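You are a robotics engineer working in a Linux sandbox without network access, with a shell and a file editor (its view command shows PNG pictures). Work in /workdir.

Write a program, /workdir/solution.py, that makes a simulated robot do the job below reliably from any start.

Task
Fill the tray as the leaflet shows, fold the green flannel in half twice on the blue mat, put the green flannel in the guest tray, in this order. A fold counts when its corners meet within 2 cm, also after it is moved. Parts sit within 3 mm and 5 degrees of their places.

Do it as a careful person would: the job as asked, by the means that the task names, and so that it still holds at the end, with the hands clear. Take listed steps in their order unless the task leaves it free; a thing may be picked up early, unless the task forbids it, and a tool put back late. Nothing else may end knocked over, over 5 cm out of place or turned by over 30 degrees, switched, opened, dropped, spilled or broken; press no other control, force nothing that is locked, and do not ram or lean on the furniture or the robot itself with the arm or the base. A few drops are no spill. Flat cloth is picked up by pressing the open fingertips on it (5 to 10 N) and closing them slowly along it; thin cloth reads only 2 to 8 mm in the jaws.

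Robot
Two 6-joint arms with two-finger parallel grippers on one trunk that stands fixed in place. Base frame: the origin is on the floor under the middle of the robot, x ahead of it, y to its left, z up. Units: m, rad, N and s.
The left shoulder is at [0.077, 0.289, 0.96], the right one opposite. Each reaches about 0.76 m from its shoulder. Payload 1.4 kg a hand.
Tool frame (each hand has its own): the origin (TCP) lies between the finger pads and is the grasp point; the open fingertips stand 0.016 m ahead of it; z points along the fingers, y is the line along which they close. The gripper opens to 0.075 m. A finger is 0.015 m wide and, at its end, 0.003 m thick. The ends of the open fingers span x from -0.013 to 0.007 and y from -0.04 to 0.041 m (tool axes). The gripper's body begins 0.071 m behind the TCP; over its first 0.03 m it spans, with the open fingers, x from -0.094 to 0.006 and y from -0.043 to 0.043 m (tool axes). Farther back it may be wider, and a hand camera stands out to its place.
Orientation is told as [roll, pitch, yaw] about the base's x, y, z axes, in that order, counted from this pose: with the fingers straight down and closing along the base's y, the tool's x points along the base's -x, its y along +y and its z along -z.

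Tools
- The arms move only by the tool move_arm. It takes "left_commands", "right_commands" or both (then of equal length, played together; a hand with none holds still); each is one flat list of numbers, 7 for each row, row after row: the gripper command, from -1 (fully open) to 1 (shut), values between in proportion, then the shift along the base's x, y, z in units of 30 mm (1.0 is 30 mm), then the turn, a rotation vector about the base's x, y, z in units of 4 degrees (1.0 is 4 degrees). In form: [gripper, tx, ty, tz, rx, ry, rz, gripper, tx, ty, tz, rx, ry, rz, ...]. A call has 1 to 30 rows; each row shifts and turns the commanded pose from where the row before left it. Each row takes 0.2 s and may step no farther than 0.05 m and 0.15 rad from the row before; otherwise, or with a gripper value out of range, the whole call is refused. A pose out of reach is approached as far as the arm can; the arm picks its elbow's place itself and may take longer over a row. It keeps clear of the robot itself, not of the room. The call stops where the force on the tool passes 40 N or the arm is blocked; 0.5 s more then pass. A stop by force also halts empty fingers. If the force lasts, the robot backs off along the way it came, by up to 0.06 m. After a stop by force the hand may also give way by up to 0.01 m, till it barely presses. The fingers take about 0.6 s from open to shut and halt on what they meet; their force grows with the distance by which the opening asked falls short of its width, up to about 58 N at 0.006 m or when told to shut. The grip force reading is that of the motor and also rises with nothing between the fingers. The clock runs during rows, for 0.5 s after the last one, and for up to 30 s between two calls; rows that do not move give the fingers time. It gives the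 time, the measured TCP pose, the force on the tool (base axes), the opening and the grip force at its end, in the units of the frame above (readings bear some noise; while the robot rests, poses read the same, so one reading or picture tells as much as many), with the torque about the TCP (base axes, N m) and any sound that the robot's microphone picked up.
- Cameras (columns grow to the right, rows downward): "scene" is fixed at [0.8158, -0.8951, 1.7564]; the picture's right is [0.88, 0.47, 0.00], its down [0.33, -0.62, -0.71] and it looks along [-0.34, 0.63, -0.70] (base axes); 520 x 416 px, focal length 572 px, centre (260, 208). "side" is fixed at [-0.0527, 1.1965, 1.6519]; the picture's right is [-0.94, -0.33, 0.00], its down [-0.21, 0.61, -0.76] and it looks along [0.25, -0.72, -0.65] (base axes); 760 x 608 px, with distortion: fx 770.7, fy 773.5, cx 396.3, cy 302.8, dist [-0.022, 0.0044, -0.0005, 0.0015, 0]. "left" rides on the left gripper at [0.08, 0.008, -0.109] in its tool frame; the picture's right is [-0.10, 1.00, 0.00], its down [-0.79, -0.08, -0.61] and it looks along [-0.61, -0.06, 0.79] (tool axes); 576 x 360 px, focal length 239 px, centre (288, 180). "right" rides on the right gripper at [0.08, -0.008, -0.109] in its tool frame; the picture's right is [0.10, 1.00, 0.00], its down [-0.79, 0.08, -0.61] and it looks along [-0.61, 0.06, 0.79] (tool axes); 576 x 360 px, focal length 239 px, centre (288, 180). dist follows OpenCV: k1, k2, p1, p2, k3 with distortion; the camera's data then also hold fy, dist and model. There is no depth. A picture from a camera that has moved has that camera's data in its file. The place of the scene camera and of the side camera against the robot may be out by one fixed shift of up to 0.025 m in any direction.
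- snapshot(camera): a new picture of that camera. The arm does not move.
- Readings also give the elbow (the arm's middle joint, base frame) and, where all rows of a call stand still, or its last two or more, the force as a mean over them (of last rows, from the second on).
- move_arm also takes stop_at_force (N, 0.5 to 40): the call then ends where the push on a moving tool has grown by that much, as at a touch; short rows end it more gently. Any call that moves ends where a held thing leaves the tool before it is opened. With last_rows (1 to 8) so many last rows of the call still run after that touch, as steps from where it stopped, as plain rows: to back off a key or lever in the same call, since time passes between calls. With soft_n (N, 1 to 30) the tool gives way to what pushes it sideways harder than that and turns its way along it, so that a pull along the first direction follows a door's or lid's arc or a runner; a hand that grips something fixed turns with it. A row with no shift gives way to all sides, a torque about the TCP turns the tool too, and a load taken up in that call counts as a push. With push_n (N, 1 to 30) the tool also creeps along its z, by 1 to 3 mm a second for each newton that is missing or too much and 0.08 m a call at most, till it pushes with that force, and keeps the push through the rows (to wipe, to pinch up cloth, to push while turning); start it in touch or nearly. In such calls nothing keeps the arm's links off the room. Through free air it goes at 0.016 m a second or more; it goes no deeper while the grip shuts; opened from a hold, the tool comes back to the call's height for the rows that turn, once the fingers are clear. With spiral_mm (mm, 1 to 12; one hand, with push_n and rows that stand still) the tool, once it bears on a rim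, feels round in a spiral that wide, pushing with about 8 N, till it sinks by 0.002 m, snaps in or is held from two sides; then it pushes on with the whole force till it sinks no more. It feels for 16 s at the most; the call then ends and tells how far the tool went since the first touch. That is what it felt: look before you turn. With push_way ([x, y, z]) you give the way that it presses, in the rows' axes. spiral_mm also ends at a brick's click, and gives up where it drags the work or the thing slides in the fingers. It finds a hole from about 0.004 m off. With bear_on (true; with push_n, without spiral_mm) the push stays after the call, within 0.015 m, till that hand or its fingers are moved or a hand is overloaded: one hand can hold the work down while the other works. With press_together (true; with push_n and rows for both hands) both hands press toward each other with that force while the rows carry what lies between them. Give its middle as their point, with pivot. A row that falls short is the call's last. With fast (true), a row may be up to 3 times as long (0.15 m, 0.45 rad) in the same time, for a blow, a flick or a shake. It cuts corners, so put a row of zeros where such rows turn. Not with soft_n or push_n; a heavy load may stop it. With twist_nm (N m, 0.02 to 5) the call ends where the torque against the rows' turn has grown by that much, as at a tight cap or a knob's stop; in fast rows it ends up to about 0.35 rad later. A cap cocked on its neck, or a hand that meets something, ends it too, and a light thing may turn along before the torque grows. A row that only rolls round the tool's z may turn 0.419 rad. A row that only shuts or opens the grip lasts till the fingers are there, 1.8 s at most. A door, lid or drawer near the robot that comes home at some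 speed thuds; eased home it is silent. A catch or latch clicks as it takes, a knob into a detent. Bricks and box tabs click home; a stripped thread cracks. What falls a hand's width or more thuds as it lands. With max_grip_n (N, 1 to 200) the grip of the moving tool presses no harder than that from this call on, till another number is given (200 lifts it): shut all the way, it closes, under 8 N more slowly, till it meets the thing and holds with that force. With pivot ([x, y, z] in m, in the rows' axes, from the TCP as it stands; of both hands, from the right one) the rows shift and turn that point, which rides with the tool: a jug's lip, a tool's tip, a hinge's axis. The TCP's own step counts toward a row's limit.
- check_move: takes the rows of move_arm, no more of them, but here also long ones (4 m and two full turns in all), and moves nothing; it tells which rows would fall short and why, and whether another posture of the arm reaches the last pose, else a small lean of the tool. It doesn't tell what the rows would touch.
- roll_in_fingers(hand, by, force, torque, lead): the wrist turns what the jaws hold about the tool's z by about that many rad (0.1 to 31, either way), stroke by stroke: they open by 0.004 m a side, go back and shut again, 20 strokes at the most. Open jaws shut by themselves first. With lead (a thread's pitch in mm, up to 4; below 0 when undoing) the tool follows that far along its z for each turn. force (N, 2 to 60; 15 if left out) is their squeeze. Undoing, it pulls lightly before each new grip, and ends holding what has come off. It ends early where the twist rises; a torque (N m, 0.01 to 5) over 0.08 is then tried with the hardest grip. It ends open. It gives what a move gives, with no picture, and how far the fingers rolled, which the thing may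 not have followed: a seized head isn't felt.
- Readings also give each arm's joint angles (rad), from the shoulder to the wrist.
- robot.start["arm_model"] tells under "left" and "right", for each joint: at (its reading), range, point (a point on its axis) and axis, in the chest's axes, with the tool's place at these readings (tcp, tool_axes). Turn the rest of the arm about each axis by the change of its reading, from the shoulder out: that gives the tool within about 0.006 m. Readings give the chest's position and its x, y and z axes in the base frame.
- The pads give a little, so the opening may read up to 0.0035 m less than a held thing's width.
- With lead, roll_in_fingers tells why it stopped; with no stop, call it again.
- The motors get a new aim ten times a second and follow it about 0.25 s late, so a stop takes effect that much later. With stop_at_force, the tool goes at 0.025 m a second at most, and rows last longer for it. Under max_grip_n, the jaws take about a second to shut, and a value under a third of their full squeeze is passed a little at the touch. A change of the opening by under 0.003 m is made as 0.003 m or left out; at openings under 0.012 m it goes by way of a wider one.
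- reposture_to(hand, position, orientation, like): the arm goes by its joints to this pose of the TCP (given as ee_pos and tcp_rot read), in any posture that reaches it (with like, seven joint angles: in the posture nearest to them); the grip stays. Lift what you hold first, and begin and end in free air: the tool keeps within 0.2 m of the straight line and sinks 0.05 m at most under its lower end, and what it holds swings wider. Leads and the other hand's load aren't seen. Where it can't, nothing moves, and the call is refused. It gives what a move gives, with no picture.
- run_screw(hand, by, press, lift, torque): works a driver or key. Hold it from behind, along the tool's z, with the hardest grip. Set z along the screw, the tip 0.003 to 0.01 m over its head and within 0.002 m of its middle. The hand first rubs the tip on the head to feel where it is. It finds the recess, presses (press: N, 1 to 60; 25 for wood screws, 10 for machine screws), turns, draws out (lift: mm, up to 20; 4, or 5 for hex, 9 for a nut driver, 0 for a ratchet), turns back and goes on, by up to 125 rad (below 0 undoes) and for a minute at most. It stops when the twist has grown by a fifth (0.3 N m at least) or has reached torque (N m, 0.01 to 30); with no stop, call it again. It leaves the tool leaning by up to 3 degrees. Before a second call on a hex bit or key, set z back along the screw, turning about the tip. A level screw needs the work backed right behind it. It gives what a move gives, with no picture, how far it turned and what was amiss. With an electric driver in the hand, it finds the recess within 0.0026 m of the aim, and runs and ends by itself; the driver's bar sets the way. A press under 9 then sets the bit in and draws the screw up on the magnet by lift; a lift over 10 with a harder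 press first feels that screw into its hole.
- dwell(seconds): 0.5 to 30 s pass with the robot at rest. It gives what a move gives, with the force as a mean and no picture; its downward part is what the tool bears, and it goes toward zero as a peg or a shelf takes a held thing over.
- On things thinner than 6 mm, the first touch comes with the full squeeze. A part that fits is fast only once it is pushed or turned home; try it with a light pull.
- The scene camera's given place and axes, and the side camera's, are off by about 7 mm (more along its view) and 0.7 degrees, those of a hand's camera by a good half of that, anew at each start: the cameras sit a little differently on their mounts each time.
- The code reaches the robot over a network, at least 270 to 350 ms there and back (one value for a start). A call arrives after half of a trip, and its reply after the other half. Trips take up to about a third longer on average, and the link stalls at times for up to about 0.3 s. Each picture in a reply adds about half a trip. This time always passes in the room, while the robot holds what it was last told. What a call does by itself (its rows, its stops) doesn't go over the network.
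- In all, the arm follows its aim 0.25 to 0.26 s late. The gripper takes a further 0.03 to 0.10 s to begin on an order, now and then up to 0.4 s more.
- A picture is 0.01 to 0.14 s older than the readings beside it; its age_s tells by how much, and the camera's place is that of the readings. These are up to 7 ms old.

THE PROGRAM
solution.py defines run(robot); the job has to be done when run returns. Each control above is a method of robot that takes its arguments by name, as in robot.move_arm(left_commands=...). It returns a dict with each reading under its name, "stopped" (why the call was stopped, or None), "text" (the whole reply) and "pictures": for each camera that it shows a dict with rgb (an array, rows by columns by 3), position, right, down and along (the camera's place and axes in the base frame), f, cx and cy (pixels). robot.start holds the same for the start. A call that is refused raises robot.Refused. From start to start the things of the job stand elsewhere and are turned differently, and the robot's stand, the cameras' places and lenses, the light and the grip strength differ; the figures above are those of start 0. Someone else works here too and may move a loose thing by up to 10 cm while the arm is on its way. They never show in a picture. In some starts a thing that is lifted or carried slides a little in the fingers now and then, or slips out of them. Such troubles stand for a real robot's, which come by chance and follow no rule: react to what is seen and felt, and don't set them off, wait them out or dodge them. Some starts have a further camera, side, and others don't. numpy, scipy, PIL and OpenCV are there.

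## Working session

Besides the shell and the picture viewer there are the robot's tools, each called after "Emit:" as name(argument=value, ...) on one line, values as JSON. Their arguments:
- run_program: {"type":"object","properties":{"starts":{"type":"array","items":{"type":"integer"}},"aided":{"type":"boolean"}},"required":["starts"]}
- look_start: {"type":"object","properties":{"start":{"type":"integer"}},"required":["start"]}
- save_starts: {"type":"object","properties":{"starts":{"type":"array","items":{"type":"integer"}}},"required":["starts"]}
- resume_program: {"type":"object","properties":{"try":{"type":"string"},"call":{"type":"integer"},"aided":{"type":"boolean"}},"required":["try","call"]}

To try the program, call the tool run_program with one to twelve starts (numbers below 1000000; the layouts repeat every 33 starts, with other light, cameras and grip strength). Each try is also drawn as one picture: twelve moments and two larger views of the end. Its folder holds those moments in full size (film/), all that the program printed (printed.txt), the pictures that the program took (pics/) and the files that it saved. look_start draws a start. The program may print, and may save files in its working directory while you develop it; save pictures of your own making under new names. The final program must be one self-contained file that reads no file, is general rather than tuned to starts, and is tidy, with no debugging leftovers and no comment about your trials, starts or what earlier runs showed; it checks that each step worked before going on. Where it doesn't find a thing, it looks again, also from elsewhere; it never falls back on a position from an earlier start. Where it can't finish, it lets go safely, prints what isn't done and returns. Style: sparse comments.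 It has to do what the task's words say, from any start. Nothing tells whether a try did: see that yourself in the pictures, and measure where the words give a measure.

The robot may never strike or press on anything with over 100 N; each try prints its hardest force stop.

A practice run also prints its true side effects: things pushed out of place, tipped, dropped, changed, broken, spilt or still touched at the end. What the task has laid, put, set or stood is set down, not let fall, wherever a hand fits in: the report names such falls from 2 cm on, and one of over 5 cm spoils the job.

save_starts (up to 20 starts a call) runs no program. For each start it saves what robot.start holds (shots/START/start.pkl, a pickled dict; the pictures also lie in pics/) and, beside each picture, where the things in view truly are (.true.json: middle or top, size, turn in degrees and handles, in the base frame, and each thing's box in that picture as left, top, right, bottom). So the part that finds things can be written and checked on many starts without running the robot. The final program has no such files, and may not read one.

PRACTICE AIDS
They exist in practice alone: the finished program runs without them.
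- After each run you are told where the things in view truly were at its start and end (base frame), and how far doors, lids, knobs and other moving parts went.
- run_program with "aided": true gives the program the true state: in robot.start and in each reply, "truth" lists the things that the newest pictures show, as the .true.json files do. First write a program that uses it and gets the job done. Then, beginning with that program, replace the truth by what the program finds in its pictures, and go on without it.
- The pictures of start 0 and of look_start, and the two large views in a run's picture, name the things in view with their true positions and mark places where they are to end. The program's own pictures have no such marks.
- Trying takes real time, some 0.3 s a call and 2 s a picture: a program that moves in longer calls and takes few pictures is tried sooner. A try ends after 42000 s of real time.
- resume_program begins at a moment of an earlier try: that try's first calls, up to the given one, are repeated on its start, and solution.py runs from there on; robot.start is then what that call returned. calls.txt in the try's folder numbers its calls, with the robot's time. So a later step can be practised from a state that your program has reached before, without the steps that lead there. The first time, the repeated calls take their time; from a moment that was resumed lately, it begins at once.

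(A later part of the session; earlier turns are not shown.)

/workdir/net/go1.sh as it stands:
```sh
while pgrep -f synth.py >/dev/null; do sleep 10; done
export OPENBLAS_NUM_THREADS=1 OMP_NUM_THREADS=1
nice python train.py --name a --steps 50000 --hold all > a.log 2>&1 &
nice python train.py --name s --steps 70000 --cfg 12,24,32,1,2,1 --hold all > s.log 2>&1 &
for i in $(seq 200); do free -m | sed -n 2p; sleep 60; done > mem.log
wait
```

Emit:
run_program(starts=[97,71,93,74,81,77,86,66,68,79,73,95], aided=true)

```text
start 97: the program ran to its end; ended at 2289 s after 978 calls; force stops 0; side effects: none; picture: runs/048_start97/film.png
truly, at the start (base frame, m): green mini bottle middle [0.588, -0.173, 0.781], turned -10.0 degrees; orange mini bottle middle [0.545, -0.077, 0.781], turned 97.0 degrees; pink mini bottle middle [0.664, -0.101, 0.781], turned 84.0 degrees; mini toothpaste middle [0.676, 0.069, 0.782], turned 18.0 degrees; teal dish middle [0.339, -0.072, 0.749], turned -15.0 degrees; lilac soap middle [0.489, -0.175, 0.751], turned 145.0 degrees; china pot middle [0.479, -0.091, 0.762], turned -15.0 degrees; red votive candle middle [0.599, -0.12, 0.754], turned -83.0 degrees; bamboo lid middle [0.319, -0.154, 0.753], turned -102.0 degrees; green flannel middle [0.427, 0.426, 0.763], its own corners [[0.512, 0.503, 0.744], [0.443, 0.394, 0.743], [0.493, 0.394, 0.751], [0.313, 0.527, 0.743]], 24% lying open; blue mat top [0.48, 0.525, 0.74], turned 90.0 degrees; guest tray top [0.398, 0.1, 0.748], turned -90.0 degrees; guest tray middle [0.455, 0.1, 0.754], turned -90.0 degrees
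truly, at the end (base frame, m): green mini bottle middle [0.594, 0.178, 0.789], turned 35.0 degrees; orange mini bottle middle [0.595, 0.127, 0.789], turned 142.0 degrees; pink mini bottle middle [0.595, 0.075, 0.789], turned 44.0 degrees; mini toothpaste middle [0.593, 0.022, 0.794], turned 90.0 degrees; teal dish middle [0.538, 0.149, 0.769], turned 90.0 degrees; lilac soap middle [0.536, 0.15, 0.776], turned -90.0 degrees; china pot middle [0.535, 0.044, 0.776], turned 0.0 degrees; red votive candle middle [0.537, 0.046, 0.773], turned -69.0 degrees; bamboo lid middle [0.536, 0.045, 0.806], turned -72.0 degrees; green flannel middle [0.379, 0.359, 0.753], its own corners [[0.297, 0.299, 0.763], [0.303, 0.309, 0.771], [0.304, 0.279, 0.743], [0.301, 0.274, 0.751]], 28% lying open; blue mat top [0.48, 0.525, 0.74], turned 90.0 degrees; guest tray top [0.398, 0.1, 0.748], turned -90.0 degrees; folded pink t-shirt middle [0.446, 0.911, 0.79], turned -90.0 degrees; folded cream t-shirt middle [0.449, 0.904, 0.77], turned -89.0 degrees

start 71: the program ran to its end; ended at 2071 s after 975 calls; force stops 0; side effects: none; picture: runs/048_start71/film.png
truly, at the start (base frame, m): green mini bottle middle [0.535, -0.168, 0.781], turned -31.0 degrees; orange mini bottle middle [0.682, -0.115, 0.781], turned -180.0 degrees; pink mini bottle middle [0.537, -0.244, 0.781], turned 114.0 degrees; mini toothpaste middle [0.612, -0.108, 0.782], turned 159.0 degrees; teal dish middle [0.383, -0.124, 0.749], turned 84.0 degrees; lilac soap middle [0.465, -0.142, 0.751], turned -88.0 degrees; china pot middle [0.461, -0.227, 0.762], turned -163.0 degrees; red votive candle middle [0.656, -0.213, 0.754], turned -156.0 degrees; bamboo lid middle [0.349,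 -0.223, 0.753], turned 81.0 degrees; green flannel middle [0.526, 0.393, 0.766], its own corners [[0.599, 0.494, 0.743], [0.539, 0.367, 0.743], [0.591, 0.388, 0.763], [0.417, 0.483, 0.743]], 26% lying open; blue mat top [0.53, 0.475, 0.74], turned 90.0 degrees; guest tray top [0.448, 0.05, 0.748], turned -90.0 degrees; guest tray middle [0.505, 0.05, 0.754], turned -90.0 degrees
truly, at the end (base frame, m): green mini bottle middle [0.642, 0.128, 0.789], turned -1.0 degrees; orange mini bottle middle [0.641, 0.074, 0.789], turned 134.0 degrees; pink mini bottle middle [0.641, 0.022, 0.789], turned 144.0 degrees; mini toothpaste middle [0.641, -0.028, 0.794], turned 88.0 degrees; teal dish middle [0.583, 0.096, 0.769], turned 90.0 degrees; lilac soap middle [0.586, 0.097, 0.776], turned -89.0 degrees; china pot middle [0.583, -0.007, 0.776], turned -146.0 degrees; red votive candle middle [0.581, -0.006, 0.773], turned -143.0 degrees; bamboo lid middle [0.583, -0.006, 0.806], turned 111.0 degrees; green flannel middle [0.434, 0.302, 0.753], its own corners [[0.363, 0.218, 0.743], [0.368, 0.216, 0.748], [0.363, 0.243, 0.776], [0.361, 0.259, 0.784]], 27% lying open; blue mat top [0.53, 0.475, 0.74], turned 90.0 degrees; guest tray top [0.446, 0.05, 0.748], turned -90.0 degrees; folded pink t-shirt middle [0.495, 0.861, 0.79], turned -90.0 degrees; folded cream t-shirt middle [0.499, 0.854, 0.77], turned -89.0 degrees

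start 93: the program ran to its end; ended at 1369 s after 601 calls; force stops 0; side effects: none; picture: runs/048_start93/film.png
truly, at the start (base frame, m): green mini bottle middle [0.369, -0.141, 0.781], turned -86.0 degrees; orange mini bottle middle [0.456, -0.22, 0.781], turned -81.0 degrees; pink mini bottle middle [0.615, -0.047, 0.781], turned -59.0 degrees; mini toothpaste middle [0.502, -0.093, 0.782], turned 25.0 degrees; teal dish middle [0.268, -0.084, 0.749], turned -86.0 degrees; lilac soap middle [0.364, -0.084, 0.751], turned 11.0 degrees; china pot middle [0.363, -0.213, 0.762], turned -14.0 degrees; red votive candle middle [0.519, -0.161, 0.754], turned 90.0 degrees; bamboo lid middle [0.247, -0.189, 0.753], turned 98.0 degrees; green flannel middle [0.411, 0.392, 0.765], its own corners [[0.489, 0.431, 0.749], [0.426, 0.362, 0.744], [0.474, 0.364, 0.762], [0.29, 0.483, 0.744]], 22% lying open; blue mat top [0.43, 0.525, 0.74], turned 90.0 degrees; guest tray top [0.348, 0.1, 0.748], turned -90.0 degrees; guest tray middle [0.405, 0.1, 0.754], turned -90.0 degrees
truly, at the end (base frame, m): green mini bottle middle [0.545, 0.179, 0.789], turned -41.0 degrees; orange mini bottle middle [0.544, 0.126, 0.789], turned -51.0 degrees; pink mini bottle middle [0.545, 0.073, 0.789], turned -60.0 degrees; mini toothpaste middle [0.545, 0.023, 0.794], turned 89.0 degrees; teal dish middle [0.487, 0.148, 0.769], turned -89.0 degrees; lilac soap middle [0.485, 0.148, 0.776], turned 90.0 degrees; china pot middle [0.486, 0.045, 0.776], turned 16.0 degrees; red votive candle middle [0.486, 0.046, 0.773], turned 91.0 degrees; bamboo lid middle [0.487, 0.046, 0.806], turned 143.0 degrees; green flannel middle [0.411, 0.392, 0.765], its own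 corners [[0.489, 0.431, 0.749], [0.426, 0.362, 0.744], [0.474, 0.364, 0.762], [0.29, 0.483, 0.744]], 22% lying open; blue mat top [0.43, 0.525, 0.74], turned 90.0 degrees; guest tray top [0.348, 0.1, 0.748], turned -90.0 degrees; folded pink t-shirt middle [0.396, 0.911, 0.79], turned -90.0 degrees; folded cream t-shirt middle [0.399, 0.904, 0.77], turned -89.0 degrees

start 74: the program ran to its end; ended at 3095 s after 1316 calls; force stops 0; side effects: none; picture: runs/048_start74/film.png
truly, at the start (base frame, m): green mini bottle middle [0.576, -0.099, 0.781], turned 129.0 degrees; orange mini bottle middle [0.567, -0.234, 0.781], turned 175.0 degrees; pink mini bottle middle [0.504, -0.212, 0.781], turned -125.0 degrees; mini toothpaste middle [0.449, -0.225, 0.782], turned 65.0 degrees; teal dish middle [0.34, -0.16, 0.749], turned -84.0 degrees; lilac soap middle [0.415, -0.109, 0.751], turned -78.0 degrees; china pot middle [0.495, -0.107, 0.762], turned 149.0 degrees; red votive candle middle [0.587, -0.168, 0.754], turned -28.0 degrees; bamboo lid middle [0.38, -0.256, 0.753], turned 78.0 degrees; green flannel middle [0.451, 0.326, 0.764], its own corners [[0.553, 0.374, 0.744], [0.45, 0.294, 0.743], [0.499, 0.268, 0.744], [0.374, 0.459, 0.743]], 24% lying open; blue mat top [0.48, 0.475, 0.74], turned 90.0 degrees; guest tray top [0.398, 0.05, 0.748], turned -90.0 degrees; guest tray middle [0.455, 0.05, 0.754], turned -90.0 degrees
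truly, at the end (base frame, m): green mini bottle middle [0.593, 0.129, 0.789], turned 143.0 degrees; orange mini bottle middle [0.594, 0.077, 0.789], turned -125.0 degrees; pink mini bottle middle [0.593, 0.025, 0.789], turned -110.0 degrees; mini toothpaste middle [0.593, -0.027, 0.794], turned 91.0 degrees; teal dish middle [0.535, 0.099, 0.769], turned -90.0 degrees; lilac soap middle [0.536, 0.099, 0.776], turned -89.0 degrees; china pot middle [0.535, -0.005, 0.776], turned 149.0 degrees; red votive candle middle [0.534, -0.006, 0.773], turned -29.0 degrees; bamboo lid middle [0.535, -0.004, 0.806], turned 108.0 degrees; green flannel middle [0.447, 0.386, 0.748], its own corners [[0.305, 0.538, 0.744], [0.333, 0.227, 0.755], [0.422, 0.279, 0.748], [0.613, 0.495, 0.746]], 75% lying open; blue mat top [0.48, 0.475, 0.74], turned 90.0 degrees; guest tray top [0.398, 0.05, 0.748], turned -90.0 degrees; yellow t-shirt middle [0.783, 0.635, 0.764], its own corners (two of the hem, then the upper outer ends) [[0.757, 0.587, 0.742], [0.726, 0.653, 0.742], [0.752, 0.682, 0.741], [0.84, 0.556, 0.746]], the middle of its top edge [0.779, 0.685, 0.75], 26% lying open; folded cream t-shirt middle [0.449, 0.854, 0.77], turned -89.0 degrees; folded pink t-shirt middle [0.446, 0.861, 0.79], turned -90.0 degrees; folded blue t-shirt middle [0.453, 0.858, 0.75], turned -91.0 degrees

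start 81: the program ran to its end; ended at 2186 s after 965 calls; force stops 0; side effects: none; picture: runs/048_start81/film.png
truly, at the start (base frame, m): green mini bottle middle [0.448, -0.092, 0.781], turned -130.0 degrees; orange mini bottle middle [0.381, -0.175, 0.781], turned -68.0 degrees; pink mini bottle middle [0.194, -0.051, 0.781], turned -68.0 degrees; mini toothpaste middle [0.523, -0.159, 0.782], turned -101.0 degrees; teal dish middle [0.32, -0.084, 0.749], turned 1.0 degrees; lilac soap middle [0.201, -0.198, 0.751], turned -156.0 degrees; china pot middle [0.305, -0.204, 0.762], turned 17.0 degrees; red votive candle middle [0.515, -0.053, 0.754], turned -26.0 degrees; bamboo lid middle [0.22, -0.13, 0.753], turned 7.0 degrees; green flannel middle [0.456, 0.425, 0.765], its own corners [[0.562, 0.461, 0.744], [0.457, 0.39, 0.744], [0.496, 0.349, 0.746], [0.377, 0.564, 0.745]], 24% lying open; blue mat top [0.38, 0.525, 0.74], turned 90.0 degrees; guest tray top [0.298, 0.1, 0.748], turned -90.0 degrees; guest tray middle [0.355, 0.1, 0.754], turned -90.0 degrees
truly, at the end (base frame, m): green mini bottle middle [0.493, 0.179, 0.789], turned -100.0 degrees; orange mini bottle middle [0.494, 0.125, 0.789], turned -7.0 degrees; pink mini bottle middle [0.494, 0.075, 0.789], turned -158.0 degrees; mini toothpaste middle [0.493, 0.023, 0.794], turned -90.0 degrees; teal dish middle [0.436, 0.149, 0.769], turned 90.0 degrees; lilac soap middle [0.436, 0.15, 0.776], turned -91.0 degrees; china pot middle [0.436, 0.045, 0.776], turned 33.0 degrees; red votive candle middle [0.436, 0.047, 0.773], turned -11.0 degrees; bamboo lid middle [0.436, 0.045, 0.806], turned 82.0 degrees; green flannel middle [0.405, 0.402, 0.749], its own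 corners [[0.303, 0.568, 0.748], [0.303, 0.252, 0.743], [0.315, 0.284, 0.752], [0.519, 0.516, 0.755]], 59% lying open; blue mat top [0.38, 0.525, 0.74], turned 90.0 degrees; guest tray top [0.298, 0.1, 0.748], turned -90.0 degrees; yellow t-shirt middle [0.682, 0.685, 0.764], its own corners (two of the hem, then the upper outer ends) [[0.656, 0.637, 0.742], [0.625, 0.703, 0.742], [0.651, 0.732, 0.741], [0.739, 0.606, 0.746]], the middle of its top edge [0.678, 0.736, 0.75], 26% lying open; hand towel middle [0.782, 0.844, 0.965], its own corners [[0.787, 0.704, 0.828], [0.793, 0.985, 0.835], [0.774, 0.977, 0.853], [0.774, 0.706, 0.859]], 8% lying open; folded cream t-shirt middle [0.349, 0.904, 0.77], turned -89.0 degrees; folded pink t-shirt middle [0.345, 0.911, 0.79], turned -90.0 degrees

start 77: the program ran to its end; ended at 1030 s after 460 calls; force stops 0; side effects: guest dish is still touched; picture: runs/048_start77/film.png
truly, at the start (base frame, m): green mini bottle middle [0.42, -0.285, 0.781], turned 129.0 degrees; orange mini bottle middle [0.567, -0.222, 0.781], turned -17.0 degrees; pink mini bottle middle [0.47, -0.154, 0.781], turned -4.0 degrees; mini toothpaste middle [0.38, -0.102, 0.782], turned 74.0 degrees; teal dish middle [0.308, -0.155, 0.749], turned 106.0 degrees; lilac soap middle [0.532, -0.117, 0.751], turned 91.0 degrees; china pot middle [0.349, -0.264, 0.762], turned -33.0 degrees; red votive candle middle [0.391, -0.173, 0.754], turned -133.0 degrees; bamboo lid middle [0.22, -0.177, 0.753], turned 40.0 degrees; green flannel middle [0.429, 0.385, 0.767], its own corners [[0.505, 0.47, 0.767], [0.441, 0.364, 0.743], [0.496, 0.391, 0.758], [0.328, 0.479, 0.743]], 22% lying open; blue mat top [0.38, 0.475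, 0.74], turned 90.0 degrees; guest tray top [0.298, 0.05, 0.748], turned -90.0 degrees; guest tray middle [0.355, 0.05, 0.754], turned -90.0 degrees
truly, at the end (base frame, m): green mini bottle middle [0.494, 0.128, 0.789], turned 174.0 degrees; orange mini bottle middle [0.494, 0.076, 0.789], turned 13.0 degrees; pink mini bottle middle [0.494, 0.025, 0.789], turned 41.0 degrees; mini toothpaste middle [0.494, -0.027, 0.794], turned 90.0 degrees; teal dish middle [0.233, -0.552, 0.961], turned -141.0 degrees; lilac soap middle [0.237, -0.556, 0.966], turned 39.0 degrees; china pot middle [0.436, -0.005, 0.776], turned -33.0 degrees; red votive candle middle [0.434, -0.005, 0.773], turned -148.0 degrees; bamboo lid middle [0.22, -0.177, 0.753], turned 40.0 degrees; green flannel middle [0.429, 0.385, 0.767], its own corners [[0.505, 0.47, 0.767], [0.441, 0.364, 0.743], [0.496, 0.391, 0.758], [0.328, 0.479, 0.743]], 22% lying open; blue mat top [0.38, 0.475, 0.74], turned 90.0 degrees; guest tray top [0.298, 0.05, 0.748], turned -90.0 degrees; folded pink t-shirt middle [0.346, 0.861, 0.79], turned -90.0 degrees; folded cream t-shirt middle [0.349, 0.854, 0.77], turned -89.0 degrees; folded blue t-shirt middle [0.353, 0.858, 0.75], turned -91.0 degrees

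start 86: the program ran to its end; ended at 2589 s after 1130 calls; force stops 0; side effects: none; picture: runs/048_start86/film.png
truly, at the start (base frame, m): green mini bottle middle [0.546, -0.232, 0.781], turned -146.0 degrees; orange mini bottle middle [0.448, -0.105, 0.781], turned 1.0 degrees; pink mini bottle middle [0.56, -0.054, 0.781], turned -34.0 degrees; mini toothpaste middle [0.45, -0.179, 0.782], turned 18.0 degrees; teal dish middle [0.219, -0.168, 0.749], turned -12.0 degrees; lilac soap middle [0.314, -0.117, 0.751], turned 69.0 degrees; china pot middle [0.316, -0.225, 0.762], turned -85.0 degrees; red votive candle middle [0.419, -0.247, 0.754], turned -17.0 degrees; bamboo lid middle [0.229, -0.279, 0.753], turned 143.0 degrees; green flannel middle [0.345, 0.362, 0.763], its own corners [[0.454, 0.399, 0.745], [0.342, 0.327, 0.743], [0.39, 0.302, 0.749], [0.285, 0.502, 0.743]], 24% lying open; blue mat top [0.38, 0.475, 0.74], turned 90.0 degrees; guest tray top [0.298, 0.05, 0.748], turned -90.0 degrees; guest tray middle [0.355, 0.05, 0.754], turned -90.0 degrees; leaflet middle [0.713, -0.029, 0.873], turned -85.0 degrees
truly, at the end (base frame, m): green mini bottle middle [0.497, 0.126, 0.789], turned -100.0 degrees; orange mini bottle middle [0.495, 0.074, 0.789], turned 30.0 degrees; pink mini bottle middle [0.496, 0.023, 0.789], turned -35.0 degrees; mini toothpaste middle [0.495, -0.029, 0.794], turned 89.0 degrees; teal dish middle [0.437, 0.099, 0.769], turned 89.0 degrees; lilac soap middle [0.439, 0.097, 0.776], turned 89.0 degrees; china pot middle [0.437, -0.006, 0.776], turned -101.0 degrees; red votive candle middle [0.436, -0.005, 0.773], turned -19.0 degrees; bamboo lid middle [0.438, -0.006, 0.806], turned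 -174.0 degrees; green flannel middle [0.401, 0.334, 0.755], its own corners [[0.341, 0.239, 0.757], [0.34, 0.24, 0.743], [0.347, 0.271, 0.786], [0.367, 0.284, 0.76]], 27% lying open; blue mat top [0.38, 0.475, 0.74], turned 90.0 degrees; guest tray top [0.3, 0.052, 0.748], turned -91.0 degrees; folded pink t-shirt middle [0.345, 0.861, 0.79], turned -90.0 degrees; folded cream t-shirt middle [0.349, 0.854, 0.77], turned -89.0 degrees; folded blue t-shirt middle [0.352, 0.858, 0.75], turned -91.0 degrees

start 66: the program ran to its end; ended at 2348 s after 997 calls; force stops 0; side effects: none; picture: runs/048_start66/film.png
truly, at the start (base frame, m): green mini bottle middle [0.665, -0.061, 0.781], turned 22.0 degrees; orange mini bottle middle [0.614, -0.189, 0.781], turned -105.0 degrees; pink mini bottle middle [0.569, -0.277, 0.781], turned 121.0 degrees; mini toothpaste middle [0.668, -0.148, 0.782], turned 118.0 degrees; teal dish middle [0.326, -0.172, 0.749], turned -90.0 degrees; lilac soap middle [0.413, -0.186, 0.751], turned -32.0 degrees; china pot middle [0.439, -0.294, 0.762], turned -32.0 degrees; red votive candle middle [0.5, -0.188, 0.754], turned 49.0 degrees; bamboo lid middle [0.354, -0.287, 0.753], turned 105.0 degrees; green flannel middle [0.51, 0.286, 0.764], its own corners [[0.596, 0.283, 0.748], [0.507, 0.253, 0.743], [0.554, 0.227, 0.76], [0.446, 0.427, 0.744]], 22% lying open; blue mat top [0.48, 0.425, 0.74], turned 90.0 degrees; guest tray top [0.398, 0.0, 0.748], turned -90.0 degrees; guest tray middle [0.455, 0.0, 0.754], turned -90.0 degrees
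truly, at the end (base frame, m): green mini bottle middle [0.593, 0.077, 0.789], turned 37.0 degrees; orange mini bottle middle [0.593, 0.026, 0.789], turned -75.0 degrees; pink mini bottle middle [0.594, -0.026, 0.789], turned 166.0 degrees; mini toothpaste middle [0.593, -0.077, 0.794], turned 90.0 degrees; teal dish middle [0.536, 0.049, 0.769], turned -90.0 degrees; lilac soap middle [0.535, 0.05, 0.776], turned -90.0 degrees; china pot middle [0.536, -0.055, 0.776], turned -31.0 degrees; red votive candle middle [0.535, -0.054, 0.773], turned 33.0 degrees; bamboo lid middle [0.536, -0.054, 0.806], turned 135.0 degrees; green flannel middle [0.457, 0.349, 0.745], its own corners [[0.543, 0.489, 0.748], [0.324, 0.515, 0.743], [0.314, 0.198, 0.744], [0.517, 0.186, 0.75]], 79% lying open; blue mat top [0.48, 0.425, 0.74], turned 90.0 degrees; guest tray top [0.398, 0.0, 0.748], turned -90.0 degrees; folded pink t-shirt middle [0.446, 0.811, 0.79], turned -90.0 degrees; folded cream t-shirt middle [0.449, 0.804, 0.77], turned -89.0 degrees; folded blue t-shirt middle [0.453, 0.808, 0.75], turned -91.0 degrees

start 68: the program ran to its end; ended at 2114 s after 931 calls; force stops 0; side effects: none; picture: runs/048_start68/film.png
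truly, at the start (base frame, m): green mini bottle middle [0.484, -0.312, 0.781], turned 25.0 degrees; orange mini bottle middle [0.557, -0.269, 0.781], turned 180.0 degrees; pink mini bottle middle [0.586, -0.36, 0.781], turned -149.0 degrees; mini toothpaste middle [0.378, -0.36, 0.782], turned -60.0 degrees; teal dish middle [0.289, -0.229, 0.749], turned -91.0 degrees; lilac soap middle [0.36, -0.208, 0.751], turned -96.0 degrees; china pot middle [0.312, -0.322, 0.762], turned 76.0 degrees; red votive candle middle [0.61, -0.131, 0.754], turned -76.0 degrees; bamboo lid middle [0.473, -0.238, 0.753], turned 68.0 degrees; green flannel middle [0.465, 0.23, 0.764], its own corners [[0.541, 0.268, 0.754], [0.481, 0.2, 0.744], [0.532, 0.205, 0.761], [0.343, 0.319, 0.743]], 23% lying open; blue mat top [0.43, 0.375, 0.74], turned 90.0 degrees; guest tray top [0.348, -0.05, 0.748], turned -90.0 degrees; guest tray middle [0.405, -0.05, 0.754], turned -90.0 degrees
truly, at the end (base frame, m): green mini bottle middle [0.543, 0.029, 0.789], turned 55.0 degrees; orange mini bottle middle [0.543, -0.023, 0.789], turned -135.0 degrees; pink mini bottle middle [0.545, -0.075, 0.789], turned -149.0 degrees; mini toothpaste middle [0.545, -0.128, 0.794], turned -91.0 degrees; teal dish middle [0.487, -0.001, 0.769], turned -90.0 degrees; lilac soap middle [0.488, -0.003, 0.776], turned -90.0 degrees; china pot middle [0.487, -0.106, 0.776], turned 76.0 degrees; red votive candle middle [0.486, -0.105, 0.773], turned -47.0 degrees; bamboo lid middle [0.486, -0.105, 0.806], turned 83.0 degrees; green flannel middle [0.483, 0.342, 0.751], its own corners [[0.488, 0.292, 0.743], [0.559, 0.505, 0.743], [0.459, 0.393, 0.752], [0.385, 0.224, 0.757]], 45% lying open; blue mat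 top [0.43, 0.375, 0.74], turned 90.0 degrees; guest tray top [0.348, -0.05, 0.748], turned -90.0 degrees; yellow t-shirt middle [0.733, 0.535, 0.764], its own corners (two of the hem, then the upper outer ends) [[0.707, 0.487, 0.742], [0.676, 0.553, 0.742], [0.702, 0.582, 0.741], [0.79, 0.456, 0.746]], the middle of its top edge [0.729, 0.585, 0.75], 26% lying open; folded cream t-shirt middle [0.399, 0.754, 0.77], turned -89.0 degrees; folded pink t-shirt middle [0.396, 0.761, 0.79], turned -90.0 degrees; folded blue t-shirt middle [0.403, 0.758, 0.75], turned -91.0 degrees

start 79: the program ran to its end; ended at 2065 s after 928 calls; force stops 0; side effects: none; picture: runs/048_start79/film.png
truly, at the start (base frame, m): green mini bottle middle [0.488, -0.256, 0.781], turned -69.0 degrees; orange mini bottle middle [0.558, -0.349, 0.781], turned 58.0 degrees; pink mini bottle middle [0.65, -0.319, 0.781], turned 6.0 degrees; mini toothpaste middle [0.643, -0.375, 0.782], turned 177.0 degrees; teal dish middle [0.397, -0.277, 0.749], turned -149.0 degrees; lilac soap middle [0.649, -0.258, 0.751], turned 170.0 degrees; china pot middle [0.472, -0.384, 0.762], turned -154.0 degrees; red votive candle middle [0.547, -0.27, 0.754], turned 103.0 degrees; bamboo lid middle [0.37, -0.378, 0.753], turned -172.0 degrees; green flannel middle [0.568, 0.205, 0.764], its own corners [[0.653, 0.219, 0.745], [0.57, 0.179, 0.743], [0.625, 0.158, 0.752], [0.48, 0.327, 0.743]], 22% lying open; blue mat top [0.53, 0.325, 0.74], turned 90.0 degrees; guest tray top [0.448, -0.1, 0.748], turned -90.0 degrees; guest tray middle [0.505, -0.1, 0.754], turned -90.0 degrees
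truly, at the end (base frame, m): green mini bottle middle [0.645, -0.021, 0.789], turned -39.0 degrees; orange mini bottle middle [0.644, -0.073, 0.789], turned 73.0 degrees; pink mini bottle middle [0.643, -0.127, 0.789], turned 37.0 degrees; mini toothpaste middle [0.643, -0.179, 0.794], turned -90.0 degrees; teal dish middle [0.586, -0.051, 0.769], turned -90.0 degrees; lilac soap middle [0.584, -0.051, 0.776], turned 91.0 degrees; china pot middle [0.587, -0.155, 0.776], turned -124.0 degrees; red votive candle middle [0.586, -0.153, 0.773], turned 118.0 degrees; bamboo lid middle [0.587, -0.155, 0.806], turned -142.0 degrees; green flannel middle [0.56, 0.355, 0.753], its own corners [[0.535, 0.251, 0.743], [0.497, 0.402, 0.751], [0.697, 0.458, 0.757], [0.48, 0.246, 0.766]], 37% lying open; blue mat top [0.53, 0.325, 0.74], turned 90.0 degrees; guest tray top [0.448, -0.1, 0.748], turned -90.0 degrees; yellow t-shirt middle [0.833, 0.485, 0.764], its own corners (two of the hem, then the upper outer ends) [[0.807, 0.437, 0.742], [0.776, 0.503, 0.742], [0.802, 0.532, 0.741], [0.89, 0.406, 0.746]], the middle of its top edge [0.829, 0.535, 0.75], 26% lying open; folded cream t-shirt middle [0.499, 0.704, 0.77], turned -89.0 degrees; folded pink t-shirt middle [0.496, 0.711, 0.79], turned -90.0 degrees; folded blue t-shirt middle [0.503, 0.708, 0.75], turned -91.0 degrees

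start 73: the program ran to its end; ended at 1626 s after 507 calls; force stops 0; side effects: none; picture: runs/048_start73/film.png
truly, at the start (base frame, m): green mini bottle middle [0.667, -0.256, 0.781], turned -39.0 degrees; orange mini bottle middle [0.58, -0.226, 0.781], turned 162.0 degrees; pink mini bottle middle [0.5, -0.282, 0.781], turned -25.0 degrees; mini toothpaste middle [0.609, -0.151, 0.782], turned -127.0 degrees; teal dish middle [0.317, -0.202, 0.749], turned -65.0 degrees; lilac soap middle [0.429, -0.175, 0.751], turned -160.0 degrees; china pot middle [0.425, -0.293, 0.762], turned 87.0 degrees; red votive candle middle [0.537, -0.146, 0.754], turned 8.0 degrees; bamboo lid middle [0.326, -0.327, 0.753], turned 17.0 degrees; green flannel middle [0.475, 0.352, 0.765], its own corners [[0.537, 0.399, 0.766], [0.483, 0.331, 0.743], [0.54, 0.358, 0.756], [0.369, 0.447, 0.743]], 23% lying open; blue mat top [0.48, 0.425, 0.74], turned 90.0 degrees; guest tray top [0.398, 0.0, 0.748], turned -90.0 degrees; guest tray middle [0.455, 0.0, 0.754], turned -90.0 degrees
truly, at the end (base frame, m): green mini bottle middle [0.667, -0.256, 0.781], turned -39.0 degrees; orange mini bottle middle [0.58, -0.226, 0.781], turned 162.0 degrees; pink mini bottle middle [0.5, -0.282, 0.781], turned -25.0 degrees; mini toothpaste middle [0.609, -0.151, 0.782], turned -127.0 degrees; teal dish middle [0.317, -0.202, 0.749], turned -65.0 degrees; lilac soap middle [0.429, -0.175, 0.751], turned -160.0 degrees; china pot middle [0.425, -0.293, 0.762], turned 87.0 degrees; red votive candle middle [0.537, -0.146, 0.754], turned 8.0 degrees; bamboo lid middle [0.326, -0.327, 0.753], turned 17.0 degrees; green flannel middle [0.475, 0.352, 0.765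], its own corners [[0.537, 0.399, 0.766], [0.483, 0.331, 0.743], [0.54, 0.358, 0.756], [0.369, 0.447, 0.743]], 23% lying open; blue mat top [0.48, 0.425, 0.74], turned 90.0 degrees; guest tray top [0.398, 0.0, 0.748], turned -90.0 degrees; folded pink t-shirt middle [0.446, 0.811, 0.79], turned -90.0 degrees; folded cream t-shirt middle [0.449, 0.804, 0.77], turned -89.0 degrees; folded blue t-shirt middle [0.453, 0.808, 0.75], turned -91.0 degrees

start 95: the program ran to its end; ended at 2353 s after 1008 calls; force stops 0; side effects: none; picture: runs/048_start95/film.png
truly, at the start (base frame, m): green mini bottle middle [0.594, -0.286, 0.781], turned -122.0 degrees; orange mini bottle middle [0.66, -0.065, 0.781], turned 57.0 degrees; pink mini bottle middle [0.524, -0.222, 0.781], turned -79.0 degrees; mini toothpaste middle [0.648, -0.247, 0.782], turned 140.0 degrees; teal dish middle [0.342, -0.172, 0.749], turned -103.0 degrees; lilac soap middle [0.441, -0.176, 0.751], turned -99.0 degrees; china pot middle [0.415, -0.3, 0.762], turned -14.0 degrees; red votive candle middle [0.61, -0.166, 0.754], turned -51.0 degrees; bamboo lid middle [0.283, -0.293, 0.753], turned -57.0 degrees; green flannel middle [0.519, 0.288, 0.765], its own corners [[0.629, 0.286, 0.753], [0.511, 0.256, 0.743], [0.555, 0.215, 0.755], [0.477, 0.441, 0.745]], 22% lying open; blue mat top [0.48, 0.425, 0.74], turned 90.0 degrees; guest tray top [0.398, 0.0, 0.748], turned -90.0 degrees; guest tray middle [0.455, 0.0, 0.754], turned -90.0 degrees
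truly, at the end (base frame, m): green mini bottle middle [0.595, 0.079, 0.789], turned -107.0 degrees; orange mini bottle middle [0.593, 0.026, 0.789], turned 71.0 degrees; pink mini bottle middle [0.595, -0.025, 0.789], turned -49.0 degrees; mini toothpaste middle [0.593, -0.077, 0.794], turned 89.0 degrees; teal dish middle [0.538, 0.049, 0.769], turned -90.0 degrees; lilac soap middle [0.536, 0.05, 0.776], turned -91.0 degrees; china pot middle [0.536, -0.055, 0.776], turned -15.0 degrees; red votive candle middle [0.535, -0.056, 0.773], turned -53.0 degrees; bamboo lid middle [0.536, -0.055, 0.806], turned -73.0 degrees; green flannel middle [0.461, 0.358, 0.744], its own corners [[0.337, 0.543, 0.743], [0.296, 0.229, 0.743], [0.548, 0.174, 0.75], [0.64, 0.466, 0.746]], 95% lying open; blue mat top [0.48, 0.425, 0.74], turned 90.0 degrees; guest tray top [0.398, 0.0, 0.748], turned -90.0 degrees; folded pink t-shirt middle [0.446, 0.811, 0.79], turned -90.0 degrees; folded cream t-shirt middle [0.449, 0.804, 0.77], turned -89.0 degrees; folded blue t-shirt middle [0.453, 0.808, 0.75], turned -91.0 degrees
```

```bash
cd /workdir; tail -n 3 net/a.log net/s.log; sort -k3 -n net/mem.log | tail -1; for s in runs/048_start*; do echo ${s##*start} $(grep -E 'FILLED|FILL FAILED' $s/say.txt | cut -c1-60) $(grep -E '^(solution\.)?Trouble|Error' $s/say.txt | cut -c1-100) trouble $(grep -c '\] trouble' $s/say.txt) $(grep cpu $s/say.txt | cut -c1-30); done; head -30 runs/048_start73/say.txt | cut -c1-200
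```

```text
66 [465 927s] FILLED [] trouble 0 [997 2348s] cpu 158.6501738479
68 [483 868s] FILLED [] trouble 1 [931 2113s] cpu 84.70565805999
71 [683 1250s] FILLED [] trouble 2 [975 2071s] cpu 85.33083651400
73 [507 1626s] FILL FAILED Traceback (most recent call last): trouble 14 [507 1626s] cpu 601.0657360199
74 [464 822s] FILLED [] trouble 1 [1316 3095s] cpu 114.999645794
77 [460 1030s] FILL FAILED Traceback (most recent call last): trouble 0 [460 1030s] cpu 243.312543418
79 [526 951s] FILLED [] trouble 0 [928 2065s] cpu 78.253207888
81 [546 1048s] FILLED [] trouble 2 [965 2186s] cpu 88.90706098
86 [469 835s] FILLED [] trouble 0 [1130 2588s] cpu 97.2984135430
93 [601 1369s] FILL FAILED Traceback (most recent call last): trouble 0 [601 1369s] cpu 312.655662209
95 [445 802s] FILLED [] trouble 0 [1008 2352s] cpu 84.997973573
97 [568 1078s] FILLED [] trouble 1 [978 2288s] cpu 89.586023218
[28 56s] world [0.4672 0.0051 0.0061] [0.4898 0.4307 0.0069] [0.455 0.    0.74 ]
[41 82s] found green bottle m0.51 c0.76 s2.9 err(9,1,-0)
[41 82s] found orange bottle m0.53 c0.87 s4.1 err(9,1,0)
[41 82s] found pink bottle m0.67 c0.90 s4.1 err(9,0,0)
[41 82s] found dish m0.66 c0.88 s3.2 err(9,-1,-1)0
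[41 82s] found candle m0.63 c0.95 s4.3 err(9,1,-1)
[41 82s] found soap m0.85 c0.99 s3.7 err(8,-1,0)1
[41 82s] found toothpaste m0.41 c0.91 s4.1 err(9,1,0)1
[41 82s] found pot m0.66 c0.99 s4.0 err(9,-1,0)
[41 82s] found lid m0.65 c1.00 s2.7 err(9,-1,-0)
[41 82s] searched green bottle m0.52 c0.77 s2.9 err(8,0,1)
[46 114s] searched green bottle m0.40 c0.84 s5.1 err(-2,-3,1)
[51 144s] searched green bottle m0.36 c0.83 s7.1 err(-5,-4,2)
[51 144s] searched orange bottle m0.53 c0.88 s4.1 err(2,-2,0)
[56 186s] searched orange bottle m0.53 c0.90 s6.1 err(1,-0,0)
[56 186s] searched toothpaste m0.45 c0.92 s4.2 err(-1,-1,5)0
[61 230s] searched toothpaste m0.44 c0.94 s6.6 err(-4,-1,3)-0
[61 230s] next green bottle
[74 278s] refit orange bottle m0.59 c0.91 s3.7 err(3,-1,-0)
[74 278s] refit pink bottle m0.69 c0.91 s3.9 err(2,-1,0)
[74 278s] refit dish m0.65 c0.92 s3.3 err(3,-1,-1)-0
[74 278s] refit candle m0.75 c0.99 s4.0 err(3,-1,-1)
[74 278s] refit soap m0.82 c0.99 s3.7 err(2,-1,0)1
[74 278s] refit toothpaste m0.45 c0.91 s4.2 err(-3,-2,3)-0
[74 278s] refit pot m0.73 c0.99 s4.0 err(2,-0,1)
[74 278s] refit lid m0.72 c1.00 s2.7 err(2,-1,0)
[74 278s] found green bottle m0.55 c0.79 s2.9 err(2,-2,0)
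[74 278s] searched green bottle m0.56 c0.79 s2.9 err(2,-2,0)
[79 307s] searched green bottle m0.54 c0.83 s4.9 err(-1,-1,0)
[79 307s] plan green bottle right grip0 lean0.9 merit0.79 seattail: cannot open 'net/a.log' for reading: No such file or directory
tail: cannot open 'net/s.log' for reading: No such file or directory
sort: cannot read: net/mem.log: No such file or directory
```

```bash
cd /workdir/net; ps aux | grep -vE 'ps aux|grep' | cut -c1-200 | tail -12; ls | grep -c syn_; which pgrep free; tail -n 2 gen1.log
```

```text
root     21520  0.0  0.0      0     0 ?        I    07:40   0:00 [kworker/0:0-virtio_vsock]
root     21535  0.0  0.0      0     0 ?        I    07:44   0:00 [kworker/u8:4-ext4-rsv-conversion]
root     21562  0.0  0.0      0     0 ?        I    07:56   0:00 [kworker/u8:3-events_unbound]
root     21563  0.0  0.0      0     0 ?        I    08:04   0:00 [kworker/1:1-virtio_vsock]
root     21576  0.0  0.0      0     0 ?        I    08:05   0:00 [kworker/0:2-cgroup_pidlist_destroy]
root     21578  0.0  0.0      0     0 ?        I    08:37   0:00 [kworker/0:1-cgroup_pidlist_destroy]
root     21579  0.1  0.0      0     0 ?        I    08:37   0:00 [kdamond.0]
root     21592  0.0  0.0      0     0 ?        I    08:38   0:00 [kworker/1:2-mm_percpu_wq]
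agent    21844  0.0  0.0   6200  3428 ?        S    08:39   0:00 bash /dev/fd/3
agent    21845  0.0  0.0   5940  2940 ?        S    08:39   0:00 bash /dev/fd/3
agent    21849  0.0  0.0   7696  3248 ?        S    08:39   0:00 cut -c1-200
agent    21850  0.0  0.0   7696  3296 ?        S    08:39   0:00 tail -12
48
/sbin/pgrep
/sbin/free
22 2782.030296564102
23 2925.7422223091125
```

```bash
cd /workdir; grep -E 'trouble|plan|STOP' runs/048_start73/say.txt | cut -c1-200 | head -12; sed -n 31,48p runs/048_start73/say.txt | cut -c1-160; echo; grep -vE 'refit|close in| over | in ' runs/048_start93/say.txt | tail -42 | cut -c1-170
```

```text
[79 307s] plan green bottle right grip0 lean0.9 merit0.79 seat
[87 338s] trouble green bottle the green bottle has been moved
[104 376s] plan green bottle right grip0 lean0.9 merit0.78 seat
[112 389s] trouble green bottle the green bottle has been moved
[177 708s] plan green bottle right grip0 lean0.9 merit0.79 seat
[185 741s] trouble green bottle the green bottle has been moved
[202 778s] plan green bottle right grip0 lean0.9 merit0.79 seat
[210 794s] trouble green bottle the green bottle has been moved
[232 863s] plan green bottle right grip0 lean0.9 merit0.78 seat
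[240 895s] trouble green bottle the green bottle has been moved
[267 997s] plan green bottle right grip0 lean0.9 merit0.78 seat
[275 1031s] trouble green bottle the green bottle has been moved
[81 330s] refit green bottle m0.47 c0.89 s0.6 err(0,1,0)
[84 334s] refit green bottle m0.38 c0.84 s0.7 err(1,2,1)
[87 338s] trouble green bottle the green bottle has been moved
[91 350s] tray green bottle 0.9566666666666667 (2.7,-0.9,-1.3)
[104 376s] refit green bottle m0.66 c0.77 s2.9 err(-0,0,1)
[104 376s] refit orange bottle m0.66 c0.88 s4.1 err(-1,0,0)
[104 376s] refit pink bottle m0.65 c0.91 s4.0 err(-1,0,1)
[104 376s] refit dish m0.63 c0.89 s3.3 err(0,-0,0)-0
[104 376s] refit candle m0.70 c0.99 s4.3 err(-1,-0,-0)
[104 376s] refit soap m0.78 c0.99 s3.8 err(-0,-1,0)1
[104 376s] refit toothpaste m0.65 c0.92 s4.0 err(-2,-0,4)0
[104 376s] refit pot m0.68 c0.99 s4.0 err(-1,0,2)
[104 376s] refit lid m0.66 c1.00 s2.7 err(-1,0,1)
[104 376s] plan green bottle right grip0 lean0.9 merit0.78 seat
[106 381s] refit green bottle m0.53 c0.91 s0.6 err(-1,-0,0)
[109 385s] refit green bottle m0.48 c0.86 s0.7 err(-1,0,-0)
[112 389s] refit green bottle m0.46 c0.09 s0.3 err(-1,-0,-0)
[112 389s] trouble green bottle the green bottle has been moved

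[427 791s] gripped soap m0.67 c0.96 s0.7 err(0,-1,-1)-0
[429 793s] held soap m0.80 c0.96 s0.7 err(1,0,-1)-0 tilt1/1 [0.80 (0.0,0.0,-0.1|0.1,0.0,0.0); 0.84 (-0.1,0.3,0.1|1.1,0.3,0.0); 0.84 (-0.1,0.4,0.2|1.4,0.3,0.1)]
[431 799s] held soap m0.79 c0.96 s0.7 err(1,-0,-1)-0 tilt1/1 [0.79 (0.0,-0.0,0.0|-0.0,0.0,0.1); 0.79 (-0.0,-0.0,0.1|-0.1,0.2,0.0); 0.82 (-0.8,-0.0,0.8|-0.1,0.8,0.1)]
[435 804s] held soap m0.83 c0.96 s0.7 err(1,-1,-1)-0 tilt1/0 [0.83 (-0.0,-0.0,0.0|-0.0,0.0,0.0); 0.83 (-0.1,-0.0,0.0|-0.1,0.5,0.0); 0.85 (-0.8,-0.0,0.6|-0.1,1.2,0.0)]
[444 819s] letting go soap (-0.5,-0.3,7.9|-0.1,-0.1,0.1)
[452 835s] check soap m0.73 c0.98 s2.0 err(-0,0,-0)0 at(80,48,25) (-1.3,0.3,-0.3|-0.0,-0.0,-0.1) [0.73 (-2.3,-0.3,-0.3|-0.0,-0.0,-0.2); 0.76 (-3.0,-0.4,-0.0|-1.0,1.9,-0.4
[452 835s] next lid
[452 835s] plan lid left grip0 lean0.3 merit0.99 seat
[464 857s] shut lid -0.5
[465 857s] gripped lid m0.83 c0.98 s0.8 err(1,-1,-0)
[467 860s] held lid m0.84 c0.97 s0.8 err(1,-0,-0) tilt1/1 [0.84 (0.0,-0.0,0.0|-0.1,-0.0,0.0); 0.86 (0.1,-0.4,0.1|-1.1,-0.2,0.0); 0.87 (0.0,-0.1,0.3|-0.9,-0.2,0.0)]
[469 864s] held lid m0.89 c0.98 s0.8 err(-0,-0,-0) tilt1/0 [0.89 (0.0,0.1,-0.1|-0.0,-0.1,0.0); 0.89 (0.2,-0.1,-0.1|-0.4,-0.6,0.0); 0.89 (0.3,-0.1,-0.1|-0.4,-0.6,0.0)]
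[473 869s] held lid m0.86 c0.98 s0.8 err(0,0,-0) tilt1/0 [0.86 (0.0,0.0,-0.0|-0.0,-0.0,0.0); 0.87 (0.2,-0.1,0.0|-0.4,-0.6,0.0); 0.88 (-0.1,0.1,0.3|-0.2,-0.4,0.0)]
[479 879s] letting go lid (-0.6,-0.7,0.2|-0.1,-0.1,-0.1)
[487 896s] check lid m0.78 c0.99 s1.9 err(-1,-0,0) at(82,-54,53) (-0.1,1.3,-0.9|-0.0,-0.0,0.0) [0.78 (-0.6,0.6,-0.9|-0.0,-0.0,-0.1); 0.80 (-0.3,0.4,-1.2|-0.2,-0.8,-0.1)]
[497 925s] review green bottle m0.77 c0.89 s2.2 err(-2,-0,-0) (-1.2,1.0,-0.2|-0.0,-0.0,-105.0)
[497 925s] review orange bottle m0.60 c0.86 s2.6 err(-1,-0,-1) (-1.5,-0.5,-0.5|0.0,-0.0,-45.0)
[497 925s] review pink bottle m0.62 c0.93 s2.8 err(-3,-0,-0) (-1.6,-1.2,-0.3|0.0,0.0,-45.0)
[497 925s] review toothpaste m0.60 c0.99 s2.8 err(-2,-2,-1)-0 (-1.2,-0.5,-0.8|0.0,0.0,178.7)
[497 925s] review pot m0.57 c0.44 s0.7 err(0,1,2) (0.1,1.8,0.4|-0.0,-0.0,-120.0)
[497 925s] review dish m0.73 c0.20 s2.3 err(-3,-0,-0)-0 (-1.5,-0.0,-0.6|-0.0,-0.0,-179.4)
[497 925s] review soap m0.72 c0.99 s2.3 err(-2,1,-1)0 (-3.4,0.5,-0.5|-0.0,-0.0,0.1)
[497 925s] review lid m0.62 c0.99 s2.6 err(-3,-1,0) (-1.9,0.9,-0.9|-0.0,-0.0,-0.0)
[497 925s] next dish
[502 939s] check dish m0.71 c0.00 s1.7 err(-1,0,0)-1 at(82,48,20) (0.3,0.2,0.2|0.0,-0.0,0.4) [0.71 (0.2,0.1,0.2|0.0,-0.0,0.1); 0.79 (-0.8,0.1,-0.0|0.2,3.9,0.3)]
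[515 966s] found dish m0.32 c0.49 s1.5 err(8,-18,8)19
[515 966s] searched dish m0.72 c0.33 s1.1 err(1,2,-2)-1 tilt0/1
[520 1001s] searched dish m0.69 c0.48 s3.2 err(-0,1,1)0 tilt0/2
[525 1035s] searched dish m0.70 c0.48 s4.9 err(0,0,1)-0 tilt0/4
[547 1102s] found dish m0.27 c0.19 s4.8 err(-7,-27,8)-6
[547 1102s] searched dish m0.58 c0.56 s4.0 err(1,2,-3)0 tilt0/2
[552 1145s] searched dish m0.58 c0.50 s6.1 err(-0,-1,-2)-0 tilt0/7
[557 1187s] searched dish m0.42 c0.86 s4.1 err(1,-2,-8)-1 tilt0/11
[591 1282s] found dish m0.26 c0.19 s6.3 err(-6,-29,8)-7
[591 1282s] searched dish m0.65 c0.54 s6.0 err(-2,-0,1)-0
[596 1326s] searched dish m0.64 c0.34 s7.4 err(-4,1,1)-0
[601 1369s] searched dish m0.49 c0.59 s8.8 err(0,1,-4)1 tilt0/8
[601 1369s] FILL FAILED Traceback (most recent call last):
    try: filler.fill()
         ~~~~~~~~~~~^^

[601 1369s] cpu 312.655662209
```

```bash
cd /workdir/net; ps aux | grep -E '^agent' | cut -c1-160; pkill -f go1.sh; export OPENBLAS_NUM_THREADS=1 OMP_NUM_THREADS=1; nohup nice python train.py --name a --steps 45000 --hold all > a.log 2>&1 &
sleep 20; cat a.log; cd /workdir; grep -vE 'refit|close in| over | in ' runs/048_start77/say.txt | tail -32 | cut -c1-170
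```

```text
agent      451  0.0  0.0   6200  3704 ?        Ss   Jan01   0:01 bash /dev/fd/3
agent    21888  0.0  0.0   6200  3428 ?        S    08:39   0:00 bash /dev/fd/3
agent    21889  0.0  0.0   5940  3004 ?        S    08:39   0:00 bash /dev/fd/3
agent    21891  0.0  0.1   7112  4224 ?        R    08:39   0:00 ps aux
agent    21892  0.0  0.0   4320  2684 ?        S    08:39   0:00 grep -E ^agent
agent    21893  0.0  0.0   7696  3412 ?        S    08:39   0:00 cut -c1-160
[307 568s] held candle m0.71 c0.92 s0.8 err(1,-0,-1) [0.71 (0.0,-0.0,-0.0|0.0,-0.1,-0.0); 0.72 (0.2,-0.0,-0.0|0.0,-0.5,-0.0); 0.75 (-0.5,0.0,0.5|0.0,-0.3,-0.0)]
[317 584s] letting go candle (-0.3,0.1,23.1|-0.1,0.0,-0.0)
[325 602s] check candle m0.73 c0.91 s0.9 err(0,0,0) at(79,-55,20) (-1.5,1.3,0.4|-0.0,-0.0,-0.0) [0.73 (-1.2,1.3,0.4|-0.0,-0.0,-0.0); 0.75 (-1.5,0.9,0.9|-0.6,0.3,-0.0)]
[325 602s] next soap
[330 616s] plan soap right grip0 lean0.5 merit0.86 seat
[342 636s] shut soap -0.5
[343 636s] gripped soap m0.70 c0.96 s0.8 err(0,-1,0)-0
[345 638s] held soap m0.84 c0.96 s0.8 err(0,-0,1)1 tilt1/1 [0.84 (-0.0,0.1,-0.2|0.0,0.1,-0.0); 0.86 (-0.2,0.1,-0.1|0.0,0.6,-0.0); 0.86 (-0.3,0.1,-0.1|0.0,0.7,-0.0)]
[347 643s] held soap m0.65 c0.96 s0.8 err(1,-0,-0)1 [0.65 (-0.0,0.1,-0.1|0.0,0.0,-0.0); 0.66 (-0.1,0.1,-0.1|0.1,0.2,-0.0); 0.67 (-0.6,0.1,0.2|0.1,0.4,-0.0)]
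[351 648s] held soap m0.68 c0.96 s0.8 err(1,0,-0)1 [0.68 (-0.0,-0.0,-0.2|0.0,-0.0,-0.0); 0.68 (0.1,-0.0,-0.2|0.0,-0.5,-0.0); 0.75 (-1.3,0.0,0.4|0.0,0.5,-0.0)]
[358 660s] letting go soap (0.4,-0.3,6.3|-0.1,0.0,0.0)
[366 679s] check soap m0.08 c0.00 s1.5 err(35,-2,-85)0 tilt7/0 at(46,49,110) (0.1,-0.3,-0.0|-0.0,-0.0,0.5) [0.08 (0.4,-0.5,-0.0|-0.0,-0.0,0.5); 0.08 (0.8,-0.6,-0.1|-0.4,-
[379 706s] found soap m0.16 c0.68 s2.0 err(-107,97,-167)54 tilt18/0
[379 706s] searched soap m0.21 c0.64 s2.8 err(-102,94,-170)65 tilt18/105
[384 732s] searched soap m0.16 c0.39 s4.8 err(53,32,-83)-10 tilt24/80
[406 790s] found soap m0.10 c0.20 s2.7 err(39,238,-215)-39 tilt19/0
[406 790s] found lid m0.48 c0.73 s3.5 err(0,-0,1)
[406 790s] searched soap m0.13 c0.26 s3.5 err(49,257,-205)17 tilt19/139
[406 790s] searched lid m0.50 c0.73 s3.5 err(0,0,1) tilt0/1
[411 834s] searched lid m0.47 c0.74 s5.0 err(-0,0,1)
[416 864s] searched lid m0.44 c0.72 s6.5 err(-0,0,1)
[450 950s] found soap m0.10 c0.25 s2.5 err(-96,462,-215)44 tilt19/0
[450 950s] found lid m0.52 c0.74 s6.9 err(0,0,1)
[450 950s] searched soap m0.11 c0.29 s6.8 err(45,257,-200)-87 tilt19/132
[450 950s] searched lid m0.52 c0.74 s7.0 err(0,0,1)
[455 993s] searched lid m0.50 c0.75 s8.5 err(0,0,1)
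[460 1030s] searched lid m0.48 c0.74 s10.1 err(0,0,1)
[460 1030s] FILL FAILED Traceback (most recent call last):
    try: filler.fill()
         ~~~~~~~~~~~^^

[460 1030s] cpu 243.312543418
```

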